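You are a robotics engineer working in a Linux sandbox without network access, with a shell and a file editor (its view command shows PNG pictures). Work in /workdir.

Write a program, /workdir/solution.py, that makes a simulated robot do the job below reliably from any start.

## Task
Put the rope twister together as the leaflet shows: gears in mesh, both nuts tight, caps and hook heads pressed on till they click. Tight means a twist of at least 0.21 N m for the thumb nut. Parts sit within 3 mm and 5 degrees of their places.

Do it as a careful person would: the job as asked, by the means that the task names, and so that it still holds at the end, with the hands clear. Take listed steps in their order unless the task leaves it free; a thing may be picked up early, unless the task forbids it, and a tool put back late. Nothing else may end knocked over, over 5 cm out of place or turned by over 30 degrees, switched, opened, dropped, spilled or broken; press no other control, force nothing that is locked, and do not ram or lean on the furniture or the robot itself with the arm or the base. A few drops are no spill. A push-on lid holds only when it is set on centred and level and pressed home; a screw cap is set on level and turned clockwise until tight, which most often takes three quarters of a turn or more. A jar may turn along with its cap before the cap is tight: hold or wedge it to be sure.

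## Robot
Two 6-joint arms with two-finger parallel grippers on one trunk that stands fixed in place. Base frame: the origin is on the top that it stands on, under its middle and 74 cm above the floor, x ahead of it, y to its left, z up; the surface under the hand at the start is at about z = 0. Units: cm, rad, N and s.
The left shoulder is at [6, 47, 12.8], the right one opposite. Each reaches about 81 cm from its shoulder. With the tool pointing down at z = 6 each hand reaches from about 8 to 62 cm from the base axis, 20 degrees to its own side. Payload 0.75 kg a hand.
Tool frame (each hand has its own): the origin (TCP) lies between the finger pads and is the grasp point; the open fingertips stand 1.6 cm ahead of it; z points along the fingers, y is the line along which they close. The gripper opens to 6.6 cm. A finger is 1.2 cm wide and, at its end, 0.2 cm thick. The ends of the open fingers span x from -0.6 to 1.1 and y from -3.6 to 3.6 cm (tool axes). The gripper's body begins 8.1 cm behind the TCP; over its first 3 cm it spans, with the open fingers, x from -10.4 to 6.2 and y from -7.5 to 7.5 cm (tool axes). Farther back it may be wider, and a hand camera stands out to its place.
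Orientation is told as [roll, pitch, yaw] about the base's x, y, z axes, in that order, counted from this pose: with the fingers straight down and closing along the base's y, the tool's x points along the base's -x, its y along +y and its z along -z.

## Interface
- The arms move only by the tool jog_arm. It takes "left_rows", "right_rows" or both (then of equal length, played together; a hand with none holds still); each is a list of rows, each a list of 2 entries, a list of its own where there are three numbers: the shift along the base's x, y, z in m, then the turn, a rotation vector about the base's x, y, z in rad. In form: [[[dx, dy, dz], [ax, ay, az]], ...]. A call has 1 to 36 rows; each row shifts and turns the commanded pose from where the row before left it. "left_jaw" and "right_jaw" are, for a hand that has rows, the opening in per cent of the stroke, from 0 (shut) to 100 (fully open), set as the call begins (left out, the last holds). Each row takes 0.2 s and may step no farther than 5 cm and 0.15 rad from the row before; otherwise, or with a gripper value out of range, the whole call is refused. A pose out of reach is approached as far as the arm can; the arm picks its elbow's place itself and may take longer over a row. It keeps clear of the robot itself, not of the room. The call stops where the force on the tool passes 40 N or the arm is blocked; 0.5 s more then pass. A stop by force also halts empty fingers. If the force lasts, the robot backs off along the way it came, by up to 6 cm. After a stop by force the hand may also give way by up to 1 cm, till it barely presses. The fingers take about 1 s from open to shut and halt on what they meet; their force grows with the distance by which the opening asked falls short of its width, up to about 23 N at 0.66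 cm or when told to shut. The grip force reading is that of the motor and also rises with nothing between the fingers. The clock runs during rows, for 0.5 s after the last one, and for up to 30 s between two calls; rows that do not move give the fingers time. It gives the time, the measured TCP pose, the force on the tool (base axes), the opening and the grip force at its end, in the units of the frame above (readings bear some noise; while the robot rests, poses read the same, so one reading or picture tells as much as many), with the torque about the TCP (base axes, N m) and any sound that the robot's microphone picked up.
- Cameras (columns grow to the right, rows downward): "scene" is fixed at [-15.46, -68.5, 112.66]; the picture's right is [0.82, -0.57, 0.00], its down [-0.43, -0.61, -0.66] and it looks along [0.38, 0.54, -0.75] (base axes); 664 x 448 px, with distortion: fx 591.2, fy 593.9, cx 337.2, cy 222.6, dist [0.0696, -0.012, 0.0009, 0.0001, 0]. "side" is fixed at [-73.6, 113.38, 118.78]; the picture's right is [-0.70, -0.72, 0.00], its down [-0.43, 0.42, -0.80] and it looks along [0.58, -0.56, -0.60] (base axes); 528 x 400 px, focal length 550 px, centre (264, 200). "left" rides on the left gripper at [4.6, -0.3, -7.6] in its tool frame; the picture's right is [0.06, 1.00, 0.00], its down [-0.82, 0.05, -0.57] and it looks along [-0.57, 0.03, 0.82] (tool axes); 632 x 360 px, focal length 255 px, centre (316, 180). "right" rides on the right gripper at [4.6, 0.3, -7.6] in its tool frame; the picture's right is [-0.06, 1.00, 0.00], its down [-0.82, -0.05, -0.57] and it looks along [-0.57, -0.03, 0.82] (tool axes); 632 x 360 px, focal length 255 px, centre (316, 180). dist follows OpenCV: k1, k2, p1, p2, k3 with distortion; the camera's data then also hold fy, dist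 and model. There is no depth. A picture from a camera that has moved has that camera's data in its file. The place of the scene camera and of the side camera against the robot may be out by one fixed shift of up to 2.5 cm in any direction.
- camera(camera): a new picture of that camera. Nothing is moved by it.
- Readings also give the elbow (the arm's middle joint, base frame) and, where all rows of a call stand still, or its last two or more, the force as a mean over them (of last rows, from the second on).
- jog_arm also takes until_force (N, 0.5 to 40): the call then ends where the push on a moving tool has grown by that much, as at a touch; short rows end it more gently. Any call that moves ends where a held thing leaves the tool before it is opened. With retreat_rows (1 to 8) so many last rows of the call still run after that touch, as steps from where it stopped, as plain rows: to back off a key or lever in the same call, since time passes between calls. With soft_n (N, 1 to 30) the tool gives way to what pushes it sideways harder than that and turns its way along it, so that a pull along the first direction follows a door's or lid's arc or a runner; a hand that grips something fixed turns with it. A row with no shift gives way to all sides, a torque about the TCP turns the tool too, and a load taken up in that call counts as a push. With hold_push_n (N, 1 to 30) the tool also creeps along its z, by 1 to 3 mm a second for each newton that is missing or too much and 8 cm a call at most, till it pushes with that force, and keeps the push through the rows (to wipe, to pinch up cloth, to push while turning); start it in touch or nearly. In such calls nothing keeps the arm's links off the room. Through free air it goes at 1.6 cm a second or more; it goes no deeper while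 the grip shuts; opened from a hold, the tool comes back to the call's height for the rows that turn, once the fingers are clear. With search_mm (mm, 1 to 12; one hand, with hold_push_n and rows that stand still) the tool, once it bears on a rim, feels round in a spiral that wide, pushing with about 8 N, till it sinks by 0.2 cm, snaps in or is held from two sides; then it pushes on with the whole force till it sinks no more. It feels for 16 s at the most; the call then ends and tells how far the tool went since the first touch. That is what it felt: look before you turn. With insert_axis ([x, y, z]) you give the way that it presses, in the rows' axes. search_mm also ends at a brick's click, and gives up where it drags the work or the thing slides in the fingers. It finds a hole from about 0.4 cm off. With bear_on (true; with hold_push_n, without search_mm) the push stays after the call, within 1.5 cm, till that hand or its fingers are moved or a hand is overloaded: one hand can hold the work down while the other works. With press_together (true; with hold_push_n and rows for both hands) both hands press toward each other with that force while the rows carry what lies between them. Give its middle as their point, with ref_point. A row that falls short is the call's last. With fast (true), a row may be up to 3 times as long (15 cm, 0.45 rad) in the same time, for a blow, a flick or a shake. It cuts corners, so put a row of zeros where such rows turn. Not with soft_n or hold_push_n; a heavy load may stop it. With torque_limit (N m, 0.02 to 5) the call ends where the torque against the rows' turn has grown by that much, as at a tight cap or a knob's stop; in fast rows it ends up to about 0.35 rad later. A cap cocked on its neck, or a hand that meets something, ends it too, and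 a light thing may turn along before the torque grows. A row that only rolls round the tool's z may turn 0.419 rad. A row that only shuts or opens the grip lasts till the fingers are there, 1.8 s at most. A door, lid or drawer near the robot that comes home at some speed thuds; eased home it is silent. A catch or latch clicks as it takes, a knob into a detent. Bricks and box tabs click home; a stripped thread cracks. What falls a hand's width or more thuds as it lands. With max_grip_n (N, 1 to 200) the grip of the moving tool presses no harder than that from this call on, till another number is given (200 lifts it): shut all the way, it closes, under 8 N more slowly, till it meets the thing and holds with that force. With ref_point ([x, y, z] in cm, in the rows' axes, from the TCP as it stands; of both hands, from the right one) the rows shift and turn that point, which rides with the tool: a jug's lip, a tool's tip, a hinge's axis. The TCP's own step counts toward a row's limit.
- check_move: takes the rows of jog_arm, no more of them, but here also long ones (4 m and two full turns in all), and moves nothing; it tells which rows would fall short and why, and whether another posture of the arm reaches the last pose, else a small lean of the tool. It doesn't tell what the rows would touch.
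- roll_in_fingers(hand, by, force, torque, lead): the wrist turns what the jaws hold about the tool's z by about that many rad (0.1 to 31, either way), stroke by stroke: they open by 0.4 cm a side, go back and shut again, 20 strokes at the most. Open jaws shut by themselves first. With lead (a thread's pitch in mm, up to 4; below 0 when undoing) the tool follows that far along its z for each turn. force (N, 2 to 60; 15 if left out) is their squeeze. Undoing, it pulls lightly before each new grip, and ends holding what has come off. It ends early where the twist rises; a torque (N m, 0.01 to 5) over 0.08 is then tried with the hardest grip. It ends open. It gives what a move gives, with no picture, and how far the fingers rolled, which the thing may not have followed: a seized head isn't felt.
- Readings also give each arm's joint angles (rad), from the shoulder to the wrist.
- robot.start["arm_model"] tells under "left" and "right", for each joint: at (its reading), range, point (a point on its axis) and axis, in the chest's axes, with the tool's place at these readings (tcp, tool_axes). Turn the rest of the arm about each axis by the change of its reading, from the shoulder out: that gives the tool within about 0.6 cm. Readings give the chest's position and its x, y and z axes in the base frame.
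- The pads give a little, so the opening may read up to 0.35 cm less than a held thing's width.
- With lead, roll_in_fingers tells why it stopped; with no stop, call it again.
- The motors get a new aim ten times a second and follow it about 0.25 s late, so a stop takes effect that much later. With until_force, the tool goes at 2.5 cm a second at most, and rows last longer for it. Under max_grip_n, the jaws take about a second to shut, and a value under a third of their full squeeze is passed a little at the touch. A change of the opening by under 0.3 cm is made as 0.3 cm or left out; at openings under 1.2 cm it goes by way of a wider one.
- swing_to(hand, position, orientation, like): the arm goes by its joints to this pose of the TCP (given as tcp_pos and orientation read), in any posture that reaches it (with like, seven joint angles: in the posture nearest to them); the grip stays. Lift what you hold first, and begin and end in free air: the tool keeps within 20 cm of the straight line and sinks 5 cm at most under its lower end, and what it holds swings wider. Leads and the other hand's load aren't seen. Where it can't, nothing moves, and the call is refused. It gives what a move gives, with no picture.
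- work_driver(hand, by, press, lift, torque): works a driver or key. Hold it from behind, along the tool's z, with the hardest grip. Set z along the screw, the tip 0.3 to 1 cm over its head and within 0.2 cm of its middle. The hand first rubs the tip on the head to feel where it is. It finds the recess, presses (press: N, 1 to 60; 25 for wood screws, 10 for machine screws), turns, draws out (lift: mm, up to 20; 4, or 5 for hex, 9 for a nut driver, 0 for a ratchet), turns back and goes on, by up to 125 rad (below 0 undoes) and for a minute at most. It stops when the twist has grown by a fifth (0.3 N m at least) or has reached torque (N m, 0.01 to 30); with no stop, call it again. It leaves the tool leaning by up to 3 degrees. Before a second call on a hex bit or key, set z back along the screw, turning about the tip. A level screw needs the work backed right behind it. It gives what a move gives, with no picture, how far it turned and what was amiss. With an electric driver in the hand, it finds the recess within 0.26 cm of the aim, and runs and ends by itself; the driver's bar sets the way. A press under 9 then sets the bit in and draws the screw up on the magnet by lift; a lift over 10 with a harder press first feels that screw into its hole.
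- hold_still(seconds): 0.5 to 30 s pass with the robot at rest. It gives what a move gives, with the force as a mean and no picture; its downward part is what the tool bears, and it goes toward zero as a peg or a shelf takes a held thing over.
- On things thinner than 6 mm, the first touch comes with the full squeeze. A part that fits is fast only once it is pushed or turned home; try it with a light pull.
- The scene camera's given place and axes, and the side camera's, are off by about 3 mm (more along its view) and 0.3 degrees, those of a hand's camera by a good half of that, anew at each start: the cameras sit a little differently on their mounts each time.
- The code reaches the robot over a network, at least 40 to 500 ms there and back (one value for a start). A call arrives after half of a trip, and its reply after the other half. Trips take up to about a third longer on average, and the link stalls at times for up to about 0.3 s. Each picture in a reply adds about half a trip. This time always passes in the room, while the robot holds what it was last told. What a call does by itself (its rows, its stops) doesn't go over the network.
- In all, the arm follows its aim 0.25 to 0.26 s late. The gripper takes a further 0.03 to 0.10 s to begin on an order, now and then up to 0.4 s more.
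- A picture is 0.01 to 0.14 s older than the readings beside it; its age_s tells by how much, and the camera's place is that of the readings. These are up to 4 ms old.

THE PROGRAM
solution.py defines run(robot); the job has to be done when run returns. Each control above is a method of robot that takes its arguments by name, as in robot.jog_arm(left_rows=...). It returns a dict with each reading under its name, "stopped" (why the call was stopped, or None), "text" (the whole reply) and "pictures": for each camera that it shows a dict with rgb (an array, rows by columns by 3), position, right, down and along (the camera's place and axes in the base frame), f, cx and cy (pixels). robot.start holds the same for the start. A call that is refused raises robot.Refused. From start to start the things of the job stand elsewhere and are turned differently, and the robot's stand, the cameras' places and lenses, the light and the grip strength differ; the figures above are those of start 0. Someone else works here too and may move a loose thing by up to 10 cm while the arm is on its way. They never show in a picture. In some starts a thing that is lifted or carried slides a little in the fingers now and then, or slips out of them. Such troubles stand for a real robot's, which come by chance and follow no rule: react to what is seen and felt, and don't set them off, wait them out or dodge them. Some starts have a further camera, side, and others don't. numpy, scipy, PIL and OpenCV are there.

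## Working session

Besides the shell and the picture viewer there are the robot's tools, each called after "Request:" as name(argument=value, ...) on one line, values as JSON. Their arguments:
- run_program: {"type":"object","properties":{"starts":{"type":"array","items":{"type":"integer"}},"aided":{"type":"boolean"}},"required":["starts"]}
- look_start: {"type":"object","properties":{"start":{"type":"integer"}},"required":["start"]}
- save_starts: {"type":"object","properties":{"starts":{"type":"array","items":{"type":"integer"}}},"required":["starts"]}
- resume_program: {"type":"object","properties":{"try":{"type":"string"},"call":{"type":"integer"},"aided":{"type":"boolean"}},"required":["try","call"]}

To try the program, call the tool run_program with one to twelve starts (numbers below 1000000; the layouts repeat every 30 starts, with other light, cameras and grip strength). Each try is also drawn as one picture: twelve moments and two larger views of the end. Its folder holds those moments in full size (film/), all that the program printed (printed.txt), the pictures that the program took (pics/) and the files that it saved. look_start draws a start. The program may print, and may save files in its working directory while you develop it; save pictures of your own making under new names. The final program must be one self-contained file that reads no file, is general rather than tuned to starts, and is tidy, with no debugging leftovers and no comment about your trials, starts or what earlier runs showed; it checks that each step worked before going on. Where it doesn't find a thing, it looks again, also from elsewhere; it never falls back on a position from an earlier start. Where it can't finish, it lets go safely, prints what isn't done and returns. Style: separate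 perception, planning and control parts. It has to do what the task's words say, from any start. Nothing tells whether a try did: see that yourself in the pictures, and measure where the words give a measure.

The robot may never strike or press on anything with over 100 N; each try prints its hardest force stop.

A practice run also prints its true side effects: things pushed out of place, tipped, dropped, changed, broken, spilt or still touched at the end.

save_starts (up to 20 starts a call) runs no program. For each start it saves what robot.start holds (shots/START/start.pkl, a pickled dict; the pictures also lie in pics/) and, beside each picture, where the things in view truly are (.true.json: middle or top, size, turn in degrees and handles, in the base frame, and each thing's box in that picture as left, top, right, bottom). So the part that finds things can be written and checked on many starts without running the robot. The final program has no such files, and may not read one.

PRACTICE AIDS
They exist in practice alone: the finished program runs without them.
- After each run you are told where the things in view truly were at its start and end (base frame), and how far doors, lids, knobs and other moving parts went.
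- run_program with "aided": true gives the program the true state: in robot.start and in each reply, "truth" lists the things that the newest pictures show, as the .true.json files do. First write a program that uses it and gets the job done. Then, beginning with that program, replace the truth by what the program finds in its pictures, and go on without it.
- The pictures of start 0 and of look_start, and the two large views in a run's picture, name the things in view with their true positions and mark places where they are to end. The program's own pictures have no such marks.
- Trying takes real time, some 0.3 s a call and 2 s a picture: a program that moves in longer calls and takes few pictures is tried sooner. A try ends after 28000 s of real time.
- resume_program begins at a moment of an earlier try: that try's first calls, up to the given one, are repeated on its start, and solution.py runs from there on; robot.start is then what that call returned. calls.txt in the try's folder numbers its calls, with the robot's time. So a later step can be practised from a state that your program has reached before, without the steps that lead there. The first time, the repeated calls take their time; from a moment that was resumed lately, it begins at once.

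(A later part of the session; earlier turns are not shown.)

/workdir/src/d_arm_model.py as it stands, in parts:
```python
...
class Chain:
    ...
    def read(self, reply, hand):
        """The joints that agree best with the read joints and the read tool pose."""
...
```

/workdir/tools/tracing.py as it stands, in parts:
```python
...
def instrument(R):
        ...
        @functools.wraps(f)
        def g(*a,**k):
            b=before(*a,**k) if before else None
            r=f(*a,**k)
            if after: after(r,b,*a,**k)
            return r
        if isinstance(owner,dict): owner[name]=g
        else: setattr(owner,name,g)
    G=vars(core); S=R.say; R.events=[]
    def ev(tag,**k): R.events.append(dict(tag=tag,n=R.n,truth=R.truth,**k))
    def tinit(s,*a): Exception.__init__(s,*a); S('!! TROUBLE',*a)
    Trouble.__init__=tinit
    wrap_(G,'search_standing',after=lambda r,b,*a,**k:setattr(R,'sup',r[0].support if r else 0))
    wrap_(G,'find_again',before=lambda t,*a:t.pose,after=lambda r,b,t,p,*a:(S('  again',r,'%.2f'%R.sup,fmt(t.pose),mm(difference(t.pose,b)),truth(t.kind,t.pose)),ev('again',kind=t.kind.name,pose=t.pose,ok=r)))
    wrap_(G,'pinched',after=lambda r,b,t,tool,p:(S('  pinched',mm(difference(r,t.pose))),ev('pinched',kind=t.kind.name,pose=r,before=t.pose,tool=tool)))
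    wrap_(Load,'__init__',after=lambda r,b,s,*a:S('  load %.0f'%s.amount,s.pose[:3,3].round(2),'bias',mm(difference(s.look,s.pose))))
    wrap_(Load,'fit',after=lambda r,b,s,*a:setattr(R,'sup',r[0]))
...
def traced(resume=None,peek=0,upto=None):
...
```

```bash
cd /workdir; cat src/p_control.py
```

```text
# ======================================================================================
# Control: handling things
# ======================================================================================

class Handler:
    """Finds the parts, picks them up and sets them down, with one arm at work at a time."""

    def __init__(self, robot):
        self.fitter, self.helper = Arm(robot, "left"), Arm(robot, "right")
        self.bench = Bench()
        self.working, self.surveys, self.outdated = None, 0, True

    def look(self, arm):
        picture = arm.look()
        held = [(arm.load.kind.bulk, inverse(arm.load.mount) @ arm.load.pose)] if arm.load else []
        self.bench.sight_base(arm.calibration, picture, held)
        return picture

    def move(self, arm, goal, opening=None):
        if self.working not in (None, arm):
            self.park(self.working)
        self.working = arm
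        arm.travel(plan_route(arm, pulled_in(arm, goal), Room(self.bench)), opening=opening)

    def park(self, arm):
        self.move(arm, PARKS[arm.hand])
        self.working = None

    def find_mount(self, arm):
        for turned in (0.0, -0.8, 0.8):
            arm.travel([FINGER_VIEWS[arm.hand] @ upright(0, 0, 0, turned)])
            pictures = []
            for opening in (1.2, 3.0, arm.STROKE):
                arm.grip(opening)
                pictures.append(arm.look())
            if arm.calibration.learn_mount(pictures):
                return
        raise Trouble(f"the {arm.hand} camera does not show its fingers")

    def find_base(self, arm):
        for spot in BASE_SEARCH:
            arm.travel([viewpoint(arm, np.array(spot), 32, 0.6, 2.5)])
            if self.bench.find_base(arm.calibration, arm.look()):
                return
        raise Trouble("the base is not to be seen")

    def calibrate(self, arm):
        """Learns an arm's errors from pictures of the base, and returns these."""
        self.find_mount(arm)
        if self.bench.base is None:
            self.find_base(arm)
        pictures = []
        for view in BASE_VIEWS[arm.hand]:
            tool = viewpoint(arm, apply(self.bench.base, [2, 0, 0]), *view)
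            if arm.calibration.solve(tool) is not None:
                arm.travel([tool])
                pictures.append(self.look(arm))
        if arm.calibration.count < 3:
            raise Trouble(f"the {arm.hand} camera cannot make out the base")
        if arm is self.fitter:
            self.bench.base = arm.calibration.anchor() @ self.bench.base
        arm.travel([pulled_in(arm, raised(arm.tool, 6)), PARKS[arm.hand]])
        return [(arm, picture) for picture in pictures]

    def prepare(self):
        self.helper.travel([PARKS[self.helper.hand]])
        self.survey(self.calibrate(self.fitter) + self.calibrate(self.helper))

    def survey(self, taken=()):
        """Looks the whole table over for the parts that are still to be fitted."""
        bench, taken = self.bench, list(taken)
        for arm in (self.helper, self.fitter):
            for tool in survey_poses(arm, bench, Room(bench), self.surveys):
                self.move(arm, tool, arm.STROKE)
                taken.append((arm, self.look(arm)))
        for arm, picture in taken:
            arm.calibration.locate(picture)
        bench.take_stock([picture for _, picture in taken],
                         [arm.calibration.footing() for arm in (self.fitter, self.helper)])
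        self.surveys, self.outdated = self.surveys + 1, False

    def lose(self, thing=None):
        if thing in self.bench.loose:
            self.bench.loose.remove(thing)
        self.outdated = True
        return Trouble("a part is not where it should be")

    def watch_load(self, arm):
        """Takes a picture, and makes sure of the part in the fingers and of how it sits."""
        picture = self.look(arm)
        if not arm.holds(arm.load.kind) or not arm.load.follow(picture):
            raise self.lose()
        return picture

    def pick(self, grasp):
        """Picks a part up. Returns False, with nothing touched, if it has moved so that the grasp is in doubt."""
        thing, arm, kind = grasp.thing, grasp.arm, grasp.thing.kind
        planned, clear = thing.pose, kind.top - kind.grip[2] + 1.0
        self.move(arm, raised(planned @ grasp.hold, clear + 4), kind.width + OPENING_MARGIN)
        if not find_again(thing, self.look(arm), 3.0, self.bench.blockers):
            raise self.lose(thing)
        if norm(difference(thing.pose, planned) * (1, 1, 0, 0, 0, 4)) > 1.2:
            return False
        arm.run_in(raised(thing.pose @ grasp.hold, clear))
        above = self.look(arm)
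        if not find_again(thing, above, 0.8, self.bench.blockers):
            raise self.lose(thing)
        if arm.miss(raised(thing.pose @ grasp.hold, clear)) > 0.15:
            arm.settle(raised(thing.pose @ grasp.hold, clear), 0.15)
        stopped = arm.descend(thing.pose @ grasp.hold)
        fit, thing.pose = fit_pose(kind, [above, self.look(arm)], thing.pose, (0.3, 0.3, 0.1, 0.003, 0.003, 0.1),
                                   (4, 3, 2, 1.5, 1.5), self.bench.blockers)
        if fit.support < 0.5:
            raise self.lose(thing)
        if stopped or norm(difference(thing.pose @ grasp.hold, arm.tool)[:3] * (1, 1, 1.5)) > 0.6:
            raise Trouble(f"the fingers did not get round the {kind.name}")
        arm.grip(0)
        if not arm.holds(kind):
            raise Trouble(f"the fingers did not close on the {kind.name}")
        picture = self.look(arm)
        arm.load = Load(kind, inverse(arm.tool) @ pinched(thing, arm.tool, picture), picture, arm.calibration.mount())
        self.bench.loose.remove(thing)
        arm.rise(4)
        return True

    def let_go(self, arm, height=5.0):
        arm.relax()
        arm.grip(arm.opening + RELEASE_MARGIN + 0.15)
        arm.load = None
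        arm.rise(height)

    def set_down(self, arm, spot):
        self.move(arm, raised(spot, 4) @ inverse(arm.load.pose))
        self.watch_load(arm)
        arm.run_in(raised(spot, 1.2) @ inverse(arm.load.pose))
        arm.sink(arm.held[2, 3] + 0.25)
        self.bench.loose.append(Thing(arm.load.kind, upright(*arm.held[:2, 3], 0, yaw_of(arm.held))))
        self.let_go(arm)

    def fetch(self, seat, shunned):
        """Gets a part for a seat into the fitting hand, by way of a free spot if it lies awkwardly."""
        for _ in range(6):
            if self.outdated or not any(thing.kind is seat.kind for thing in self.bench.loose):
                self.survey()
            options = [plan_grasp(seat, thing, self.fitter, self.helper, self.bench, shunned)
                       for thing in self.bench.loose if thing.kind is seat.kind]
            grasp = min(filter(None, options), key=lambda option: option.cost, default=None)
            if grasp is None:
                self.outdated = True
                raise Trouble(f"no {seat.kind.name} is to be seen within reach")
            try:
                picked = self.pick(grasp)
            except Trouble:
                shunned += [grasp.thing.pose @ grasp.hold] * (not self.outdated)
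                raise
            if picked and grasp.spot is None:
                return
            if picked:
                self.set_down(grasp.arm, grasp.spot)
        raise Trouble(f"the {seat.kind.name} could not be brought to the fitting hand")

    def free_hand(self):
        """Leaves the working hand open and in the air, and what it held on the table."""
        arm = self.working
        if arm is None:
            return
        if arm.load and arm.holds(arm.load.kind):
            arm.relax()
            arm.rise(5)
            hold = inverse(arm.load.pose)
            spot = plan_spot(arm.load.kind, arm, hold, arm.tool[:2, 3], self.fitter, self.bench, Room(self.bench))[1]
            if spot is not None:
                try:
                    return self.set_down(arm, spot)
                except Trouble:
                    self.outdated = True
        self.let_go(arm)


# ======================================================================================
# Control: the assembly
# ======================================================================================

class Assembler(Handler):
    """Puts the parts on their seats and fastens them."""

    ATTEMPTS = 10
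    FEELERS = ((0, 0), (0, 0), (0.12, 0), (-0.12, 0), (0, 0.12), (0, -0.12))
    ROLL, NUT_OPENING, TIGHT, FIRM = 2.8, 4.5, 0.28, 0.34

    def height(self):
        """The height of the held part's foot over the base's top."""
        return self.fitter.held[2, 3] - BASE_TOP

    def aim(self, seat, former=None):
        """The pose on its seat for the part as it is held now, turned like a former aim if there is one."""
        if former is not None and seat.kind.teeth and seat.kind is not CENTRE_GEAR:
            yaws = seat_yaws(seat, self.bench)
            return seat_pose(seat, self.bench, yaws[np.argmin(np.abs(wrap(yaws - yaw_of(former))))])
        target = former
        if target is None:
            target = plan_seating(seat, inverse(self.fitter.load.pose), self.fitter, self.bench, Room(self.bench))
        if target is None:
            raise Trouble(f"the {seat.kind.name} sits too badly in the fingers")
        return target

    def line_up(self, seat, target, feeler):
        """Brings the held part right over its pin, by sight. Returns the aim."""
        arm = self.fitter
        for tries, gap in enumerate((1.5, 0.5, 0.5, 0.5, 0.5, 0.5)):
            over = upright(*feeler, seat.entry - seat.home + gap)
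            arm.run_in(over @ target @ inverse(arm.load.pose))
            picture = self.watch_load(arm)
            if seat.kind in (SMALL_GEAR, CRANK_GEAR):
                follow_turn(self.bench.fitted_one(CENTRE_GEAR), picture, arm.load, self.bench)
            target = self.aim(seat, target)
            error = difference(over @ target, arm.held)
            if tries and max(norm(error[:2]), 4 * norm(error[3:])) < 0.06 + 0.015 * tries:
                break
        return target

    def lower(self, seat):
        """Slides the held part down its pin in stages. Returns whether it went all the way."""
        stages = [level for level in (seat.entry - 0.8, 0.5 * bool(seat.kind.teeth)) if level > seat.rest + 0.4]
        for level, slack in [(level, 0.4) for level in stages] + [(seat.rest - 0.3, 0.55)]:
            if self.fitter.sink(self.height() - level) or self.height() > level + slack:
                return False
        return True

    def put_on(self, seat, shunned):
        """Puts a part on its pin and lets go. Returns whether it needs no further fastening."""
        arm = self.fitter
        self.fetch(seat, shunned)
        target = self.aim(seat)
        self.move(arm, raised(target, seat.entry - seat.home + 3.6) @ inverse(arm.load.pose))
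        for feeler in self.FEELERS:
            target = self.line_up(seat, target, feeler)
            if self.lower(seat):
                break
            arm.relax()
            arm.rise(max(seat.entry + 1.5 - self.height(), 0.5))
        else:
            raise Trouble(f"the {seat.kind.name} does not go onto its pin")
        fast = seat.rest == seat.home or seat.kind is CAP and self.press()
        if seat.kind is NUT:
            arm.roll(-self.ROLL, 0.25, torque_limit=0.12)
        self.let_go(arm)
        return fast

    def press(self):
        """Pushes down harder and harder until something clicks. Returns whether it did."""
        arm, before = self.fitter, self.fitter.clicks
        for _ in range(12):
            if arm.sink(0.5) or arm.clicks > before:
                break
        return arm.clicks > before

    def press_on(self, seat, head, picture):
        """Presses a cap or a hook head home with the fingertips, which take a head's loop between them."""
        arm, top = self.fitter, head[2, 3] - BASE_TOP - seat.home + seat.kind.shape.height
        headings = Wire().yaw(picture, head) + np.array([0, np.pi]) if seat.kind is HOOK else HEADINGS
        over = plan_hover(seat, top + 2.7, arm, self.bench, Room(self.bench), 1.5, headings)
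        self.move(arm, raised(over, 2), 1.5)
        arm.settle(over, 0.1)
        arm.sink(2.3)
        arm.grip(0)
        clicked = arm.opening < 0.6 and self.press()
        arm.relax()
        arm.grip(1.5)
        arm.rise(4)
        return clicked

    def tighten(self):
        """Turns on in small steps. Returns whether the twist reached that of a tight nut, twice."""
        arm, twists = self.fitter, [0.0, 0.0]
        while len(twists) < 12 and arm.command[5] > -self.ROLL - 0.15 and sorted(twists)[-2] < self.FIRM:
            arm.roll(arm.command[5] - 0.03, 0.015)
            twists.append(arm.twist)
        return sorted(twists)[-2] >= self.TIGHT

    def screw_on(self, seat):
        """Turns a nut down its stud, stroke by stroke. Returns whether it got tight."""
        arm, tight = self.fitter, False
        spot = seat_pose(seat, self.bench)[:3, 3] + UP * (NUT.grip[2] + GRIP_CENTRE[2])
        arm.grip(self.NUT_OPENING)
        for _ in range(12):
            arm.roll(self.ROLL, 0.4)
            goal = hand_pose(spot, heading_of(arm.tool))
            if arm.tool[2, 3] > spot[2] + 2:
                arm.settle(raised(goal, 2.8), 0.15)
                arm.descend(goal)
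            if arm.miss(goal) > 0.17:
                arm.settle(goal, 0.17)
            arm.grip(0)
            if not arm.holds(NUT):
                raise Trouble("the fingers did not close on the thumb nut")
            tight = bool(arm.roll(-self.ROLL, 0.2, torque_limit=0.12)) and self.tighten()
            arm.relax()
            arm.grip(self.NUT_OPENING)
            if tight:
                break
        arm.rise(5)
        return tight

    def inspect(self, seat):
        """The pose of the part on a seat's pin, or None, and the picture that shows it."""
        arm, lowest = self.fitter, seat_pose(seat, self.bench)
        if self.working is not arm or not sees_from_above(arm, seat.kind, lowest):
            over = plan_hover(seat, seat.kind.top + 3, arm, self.bench, Room(self.bench), arm.STROKE)
            self.move(arm, over, arm.STROKE)
        picture = self.look(arm)
        return find_on_pin(seat.kind, picture, lowest, seat.entry - seat.home, self.bench.blockers), picture

    def fill(self, seat):
        """Works on a seat until a picture shows its part home."""
        seen, picture, shunned, last = None, None, [], None
        for _ in range(self.ATTEMPTS):
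            try:
                if seen is None:
                    fast = self.put_on(seat, shunned)
                else:
                    fast = self.screw_on(seat) if seat.kind is NUT else self.press_on(seat, seen, picture)
            except Trouble as trouble:
                fast, last = seat.rest == seat.home, trouble
                self.free_hand()
            seen, picture = self.inspect(seat)
            height = None if seen is None else seen[2, 3] - BASE_TOP
            if seen is None:
                self.outdated |= self.bench.missing()[seat.kind] > 0 and last is None
            elif fast and height < seat.home + 0.3:
                return self.bench.fitted.append(Thing(seat.kind, seat_pose(seat, self.bench, yaw_of(seen))))
            elif seat.rest == seat.home or height > seat.rest + 0.5:
                self.bench.loose.append(Thing(seat.kind, seen))
                seen = None
        raise Trouble(f"the {seat.kind.name} would not go home" + (f" ({last})" if last else ""))

    def assemble(self):
        self.prepare()
        for seat in SEATS:
            self.fill(seat)

    def withdraw(self):
        if self.working is not None:
            self.park(self.working)


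def run(robot):
    assembler = Assembler(robot)
    try:
        assembler.assemble()
    except Trouble as trouble:
        undone = [seat.kind.name for seat in SEATS[len(assembler.bench.fitted):]]
        print(f"Stopped: {trouble}. Not fitted: {', '.join(undone)}.")
        assembler.free_hand()
    assembler.withdraw()
```

```bash
cd /workdir; sed -i 's/G=vars(core); S=R.say; R.events=\[\]/G=vars(core); S=R.say; R.events=[]; R.sup=R.sup2=R.peek=0/' tools/tracing.py; cat tools/harness.py tools/core.py tools/st.sh; cat > solution.py <<'E'
import sys; sys.path.insert(0,'/workdir/tools')
from tracing import traced
run=traced(upto=2)
E
cat src/m_arm.py
```

```text
import core, pickle, io, os, time, traceback, re, glob, json
from core import *
class Logged:
    def __init__(s,robot,first=0):
        s.r=robot; s.start=robot.start; s.Refused=robot.Refused; s.n=first; s.f=open('log.txt','w',buffering=1); s.truth=robot.start.get('truth'); s.t0=time.time(); s.pics=[]; s.moves=[]
    def say(s,*a): print(*a,file=s.f)
    def __getattr__(s,name):
        fn=getattr(s.r,name)
        def call(**kw):
            s.n+=1
            try: a=fn(**kw)
            except s.Refused as e: s.say('#',s.n,name,'REFUSED',e); raise
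            if a.get('truth'): s.truth=a['truth']
            s.last=a
            if name=='camera': return a
            s.moves.append((s.n,name,kw,{k:v for k,v in a.items() if k not in('pictures','text')}))
            h=kw.get('hand') or ('left' if 'left_rows' in kw else 'right' if 'right_rows' in kw else 'left')
            o={k:(round(v,2) if isinstance(v,float) else v) for k,v in kw.items() if not k.endswith('rows') and k!='hand'}
            extra=' | '.join(l for l in a['text'].split('\n') if l.strip() and not re.match(r'(left_|right_|t:|chest)',l) and 'joints allow' not in l)
            if name=='check_move': s.say('#',s.n,'check',extra[:300]); return a
            rows=kw.get(h+'_rows',[])
            s.say('#',s.n,'t%.0f'%a['t'],name[:4],h[0],len(rows),np.round(100*np.sum([r[0] for r in rows],0),2) if rows else '',o or '','->',a[h+'_tcp_pos'],'F',a[h+'_force'],'op',a[h+'_opening'],a['stopped'] or '',extra[:400])
            return a
        return call
NAMED={k.name:k for k in KINDS}
def dump(obj,path,R):
    class P(pickle.Pickler):
        def persistent_id(s,o):
            if o is R: return 'robot'
            if isinstance(o,Kind): return o.name
    P(open(path,'wb')).dump(obj)
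def undump(path,R=None):
    class U(pickle.Unpickler):
        def persistent_load(s,p): return R if p=='robot' else NAMED[p]
    return U(open(path,'rb')).load()
def checkpoint(obj,R,tag=''):
    os.makedirs('ck',exist_ok=True); dump(obj,'ck/%d.pkl'%R.n,R); R.say('== checkpoint',R.n,tag,'real %.0f cpu %.0f'%(time.time()-R.t0,time.process_time()))
def record_pictures(R):
    look=Arm.look; loc=Calibration.locate
    def look2(s):
        p=look(s); p.n=R.n; p.hand=s.hand; R.pics.append(dict(n=R.n,hand=s.hand,opening=p.opening,joints=p.joints,pose=p.pose,lens=p.lens,mount=s.calibration.mount())); p.rec=R.pics[-1]; return p
    def loc2(s,p):
        loc(s,p)
        if hasattr(p,'rec'): p.rec.update(pose=p.pose,lens=p.lens,mount=s.mount())
    Arm.look=look2; Calibration.locate=loc2
def guarded(fn,robot,first=0):
    cv2.setNumThreads(1)
    R=Logged(robot,first); record_pictures(R)
    try: fn(R)
    except Exception: R.say(traceback.format_exc()); print(traceback.format_exc()[-300:])
    finally: pickle.dump(R.pics,open('pics.pkl','wb')); pickle.dump(R.moves,open('moves.pkl','wb')); R.say('real %.0f cpu %.0f'%(time.time()-R.t0,time.process_time()))
def recorded(run):
    out={}
    L=pickle.load(open(f'/workdir/runs/{run}/pics.pkl','rb'))
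    F=sorted([f for f in glob.glob(f'/workdir/runs/{run}/pics/*.png') if 'left' in f or 'right' in f],key=lambda f:int(f.split('/')[-1].split('_')[0]))
    for r,f in zip(L,F[len(F)-len(L):]): r['file']=f; out[r['n']]=r
    return out
def picture(run,r):
    if isinstance(r,int): r=recorded(run)[r]
    f=r['file']
    p=Picture(dict(rgb=cv2.imread(f)[...,::-1].copy(),f=255.,cx=316,cy=180,right=[1,0,0],down=[0,1,0],along=[0,0,1],position=[0,0,0]),r['opening'])
    p.pose,p.lens,p.joints,p.n,p.hand,p.mount=r['pose'],r['lens'],r['joints'],r['n'],r['hand'],r['mount']; p.cover_fingers(r['mount']); return p
def dots(im,p,S,T,col=(255,0,0),blockers=(),s=1):
    for u in visible_edges(p,S,inverse(p.pose)@T,blockers)[1]: cv2.circle(im,tuple(np.rint(((u+.5)*s-.5)*16).astype(int)),10,col,-1,cv2.LINE_AA,4)
def snap(p,items,name,s=2):
    im=cv2.resize(np.ascontiguousarray(p.rgb[...,::-1]),None,fx=s,fy=s,interpolation=cv2.INTER_CUBIC)
    for (S,T),c in zip(items,[(255,0,0),(0,0,255),(0,255,0),(255,0,255)]*9): dots(im,p,S,T,c,s=s)
    cv2.imwrite(name,im)
import os; os.environ["OPENBLAS_NUM_THREADS"]="1"
import glob,pickle,sys
import numpy as np
np.set_printoptions(precision=3,suppress=True,linewidth=200)
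for _f in sorted(glob.glob('/workdir/src/[a-z]_*.py')): exec(compile(open(_f).read(),_f,'exec'),globals())
from mont import mont
from ed import load,draw
#!/bin/bash
# status of a batch: st.sh NNN
cd /workdir/runs; for d in $1_*; do echo "$d: $(grep -c '^#' $d/log.txt) calls; $(grep '== checkpoint' $d/log.txt | tail -1 | cut -d' ' -f3-) ; troubles $(grep -c '!!' $d/log.txt) lowerfail $(grep -c 'LOWER.*False' $d/log.txt) stocks $(grep -c STOCK $d/log.txt) $(grep -c Traceback $d/log.txt | sed 's/^0$//')"; done


# ======================================================================================
# Control: one arm
# ======================================================================================

class Trouble(Exception):
    """A step did not work out."""


class Arm:
    """Moves one arm to true poses and takes its pictures.

    Friction leaves each joint short of its command by up to its slack. Fine moves therefore end
    with a run-in that turns every joint the same way each time, so that what remains repeats."""

    SLACK, SLACK_PER_LOAD = np.array([0.004, 0.012, 0.009, 0.010, -0.007, 0.006]), 0.001
    LEAST_TURN = np.array([0.005, 0.035, 0.015, 0.014, 0.015, 0.012])
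    RUN_IN = np.array([0.0, 0.2, 0.5, 0.9, 1.3, 1.7, 2.1])
    LIFTING = np.array([False, True, True, False, True, False])
    STROKE = 6.6

    def __init__(self, robot, hand):
        self.robot, self.hand = robot, hand
        self.chain = Chain(robot.start, hand)
        self.calibration = Calibration(self.chain, hand)
        self.load, self.clicks = None, 0
        self.note(robot.start)
        self.command = self.joints

    def note(self, reply):
        self.reply = reply
        self.joints = self.chain.read(reply, self.hand)
        self.opening = reply[self.hand + "_opening"]
        self.clicks += bool(re.search("heard:.*(snap|click)", reply["text"]))
        return reply

    @property
    def tool(self):
        return self.calibration.tool(self.joints)

    def solve(self, goal):
        joints = self.calibration.solve(goal)
        if joints is None:
            raise Trouble(f"the {self.hand} arm cannot reach {np.round(goal[:3, 3])}")
        return joints

    def look(self):
        picture = Picture(self.robot.camera(camera=self.hand)["pictures"][self.hand], self.opening)
        picture.joints = self.joints
        self.calibration.locate(picture)
        return picture

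    def play(self, path, opening=None, **options):
        """Commands the path's joints, one row each. Returns why the arm was stopped, or None."""
        if opening is not None:
            options[self.hand + "_jaw"] = float(np.clip(100 * opening / self.STROKE, 0, 100))
        for first in range(0, len(path), 36):
            tools = [self.chain.tool(joints) for joints in [self.command, *path[first:first + 36]]]
            steps = [difference(after, before) for before, after in zip(tools, tools[1:])]
            options[self.hand + "_rows"] = [[(step[:3] / 100).tolist(), step[3:].tolist()] for step in steps]
            try:
                stopped = self.note(self.robot.jog_arm(**options))["stopped"]
            except self.robot.Refused as refusal:
                raise Trouble(f"a move of the {self.hand} arm was refused") from refusal
            self.command = self.joints if stopped else path[first:first + 36][-1]
            if stopped:
                return stopped
        return None

    def paced(self, waypoints, pace):
        """Rows through the waypoints, no longer than the pace, that start and end gently."""
        corners = np.array([self.command, *waypoints])
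        share = np.linspace(0, 1, 9)[1:, None]
        fine = np.vstack([corners[:1]] + [a + share * (b - a) for a, b in zip(corners, corners[1:])])
        tools = [self.chain.tool(joints) for joints in fine]
        steps = np.array([difference(after, before) for before, after in zip(tools, tools[1:])])
        lengths = np.maximum(np.linalg.norm(steps[:, :3], axis=1), 32 * np.linalg.norm(steps[:, 3:], axis=1))
        run = np.r_[0, np.cumsum(lengths + 1e-9)]
        count = int(run[-1] / pace) + 2
        rate = np.r_[0.5, np.ones(count - 1), 0.5]
        at = np.cumsum(rate) / rate.sum() * run[-1]
        return list(np.stack([np.interp(at, run, column) for column in fine.T], axis=1))

    def travel(self, goals, pace=4.0, opening=None):
        """Goes through the poses, to within a centimetre or so."""
        waypoints = [self.solve(goal) for goal in goals]
        if self.play(self.paced(waypoints, pace), opening):
            raise Trouble(f"the {self.hand} arm was stopped on its way")
        self.command = self.near_joints(3.0)

    def near_joints(self, share):
        """The command, but no farther from the joints than a share of their slack."""
        reach = share * np.abs(self.slack(self.joints))
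        return np.clip(self.command, self.joints - reach, self.joints + reach)

    def slack(self, joints):
        """How far each joint's command leads it in a run-in: as when the tool sinks, and so that swerves cancel."""
        motion, slack = self.chain.motion(joints), self.SLACK.copy()
        slack[1] += self.SLACK_PER_LOAD * self.chain.loads(joints)[0][1]
        slack[3] *= -1 if motion[:3, 0] @ motion[:3, 3] > 0 else 1
        return slack

    def line(self, start, offsets, joints):
        """The joints for the tool's pose moved by each offset in turn; they stay where it is out of reach."""
        path = [joints]
        for offset in offsets:
            found = self.chain.solve(upright(*offset) @ start, path[-1], self.calibration.tool)
            path.append(path[-1] if found is None else found)
        return np.array(path[1:])

    def run_in(self, goal):
        joints = self.solve(goal)
        slack, path = self.slack(joints), self.line(goal, self.RUN_IN[:, None] * UP, joints)
        swerve = np.sign(slack) * np.maximum(self.LEAST_TURN - np.sign(slack) * (path[0] - path[-1]), 0)
        path -= swerve * np.clip(2 * self.RUN_IN / self.RUN_IN[-1] - 0.6, 0, 1)[:, None]
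        if self.play(self.paced([path[-1] - slack], 2.0) + list(path[::-1] + slack)):
            raise Trouble(f"the {self.hand} arm was stopped near its goal")
        self.command = self.joints + slack

    def miss(self, goal):
        error = difference(goal, self.tool)
        return max(norm(error[:2]), abs(error[2]) / 2, 6 * norm(error[3:]))

    def settle(self, goal, tolerance):
        for _ in range(4):
            self.run_in(goal)
            if self.miss(goal) < tolerance:
                return

    def sink(self, depth, pace=0.35, **options):
        """Goes on straight down after a run-in. Returns why the arm was stopped, or None."""
        slack = self.slack(self.joints)
        steps = np.linspace(0, depth, int(depth / pace) + 2)[1:]
        joints = self.command - slack
        return self.play(self.line(self.calibration.tool(joints), -steps[:, None] * UP, joints) + slack, **options)

    def descend(self, goal):
        """Sinks to a goal's height, with one more step if friction kept the hand short of it."""
        stopped = self.sink(self.tool[2, 3] - goal[2, 3], 0.6)
        short = self.tool[2, 3] - goal[2, 3]
        return self.sink(short) if not stopped and 0.15 < short < 1.0 else stopped

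    def rise(self, height, pace=1.2):
        """Goes straight up from where the tool is, first taking up the slack of the joints that reverse."""
        slack = -self.slack(self.joints) * self.LIFTING
        steps = np.linspace(0, height, int(height / pace) + 2)
        if self.play(self.line(self.tool, steps[:, None] * UP, self.joints) + slack):
            raise Trouble(f"the {self.hand} arm was stopped as it rose")

    def grip(self, opening):
        self.play([self.command], opening)

    def relax(self):
        """Stops pushing on whatever the hand bears against."""
        self.play([self.near_joints(1.0)])

    def roll(self, angle, pace, **options):
        """Turns the last joint alone to an angle. Returns why the arm was stopped, or None."""
        angles = np.linspace(self.command[5], angle, int(abs(angle - self.command[5]) / pace) + 2)[1:]
        return self.play([np.r_[self.command[:5], a] for a in angles], **options)

    @property
    def twist(self):
        return abs(np.dot(self.reply[self.hand + "_moment"], self.tool[:3, 2]))

    @property
    def held(self):
        """The pose of the part in the fingers."""
        return self.tool @ self.load.pose

    def holds(self, kind):
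        return -0.4 < self.opening - kind.width < 0.2
```

Request:
run_program(starts=[3], aided=true)

```text
start 3: the program ran to its end; ended at 200 s after 131 calls; force stops 0; side effects: none; picture: runs/025_start3/film.png
truly, at the start (base frame, cm): centre gear middle [2.2, 32.9, 1.7], turned -110.0 degrees; crank gear middle [17.6, -1.3, 3.2], turned -166.0 degrees; horseshoe plate middle [29.8, 49.8, 0.5], turned -142.0 degrees; small gear middle [14.5, 10.5, 2.0], turned 75.0 degrees; small gear middle [39.5, 2.0, 2.0], turned 94.0 degrees; small gear middle [27.6, -10.9, 2.0], turned -167.0 degrees; plate spacer middle [33.1, 31.4, 0.7], turned 29.0 degrees; plate spacer middle [13.3, 33.9, 0.7], turned 126.0 degrees; hook head middle [20.2, 12.0, 2.1], turned -43.0 degrees; hook head middle [20.5, 32.5, 2.1], turned -165.0 degrees; hook head middle [38.7, -10.4, 2.1], turned 96.0 degrees; thumb nut middle [14.8, 17.9, 0.9], turned -124.0 degrees; axle cap middle [26.5, 32.9, 0.8], turned 153.0 degrees; thumb nut middle [17.8, -17.0, 0.9], turned -44.0 degrees; axle cap middle [51.9, -9.2, 0.8], turned -38.0 degrees; dowel blank middle [42.0, -47.7, 2.8], turned -90.0 degrees
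truly, at the end (base frame, cm): centre gear middle [29.5, 19.8, 3.5], turned -1.0 degrees; crank gear middle [17.6, -1.3, 3.2], turned -166.0 degrees; horseshoe plate middle [29.8, 49.8, 0.5], turned -142.0 degrees; small gear middle [34.0, 17.2, 3.8], turned 108.0 degrees; small gear middle [39.5, 2.0, 2.0], turned 94.0 degrees; small gear middle [27.6, -10.9, 2.0], turned -167.0 degrees; plate spacer middle [33.1, 31.4, 0.7], turned 29.0 degrees; plate spacer middle [13.3, 33.9, 0.7], turned 126.0 degrees; hook head middle [20.2, 12.0, 2.1], turned -43.0 degrees; hook head middle [20.5, 32.5, 2.1], turned -165.0 degrees; hook head middle [38.7, -10.4, 2.1], turned 96.0 degrees; thumb nut middle [14.8, 17.9, 0.9], turned -124.0 degrees; axle cap middle [26.5, 32.9, 0.8], turned 153.0 degrees; thumb nut middle [17.8, -17.0, 0.9], turned -44.0 degrees; axle cap middle [51.9, -9.2, 0.8], turned -38.0 degrees; guide bridge middle [26.5, -25.8, 1.1], turned -90.0 degrees
```

```bash
cd /workdir; cat > solution.py <<'E'
import sys; sys.path.insert(0,'/workdir/tools')
from tracing import traced
run=traced()
E
cat > tools/build.py <<'E'
import glob,sys
out=''.join(open(f).read() for f in sorted(glob.glob('/workdir/src/[a-z]_*.py')))
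open(sys.argv[1] if len(sys.argv)>1 else '/workdir/solution.py','w').write(out)
print(len(out.splitlines()),'lines; long:',[i+1 for i,l in enumerate(out.splitlines()) if len(l)>120])
E
python3 tools/build.py /tmp/built.py; rm -rf runs/024_start{4,5,6,7,8,9,10,11,12}/film; df -h /workdir | tail -1
```

```text
1942 lines; long: [1042, 1352]
/dev/vda        252G  3.1G   79G   4% /
```

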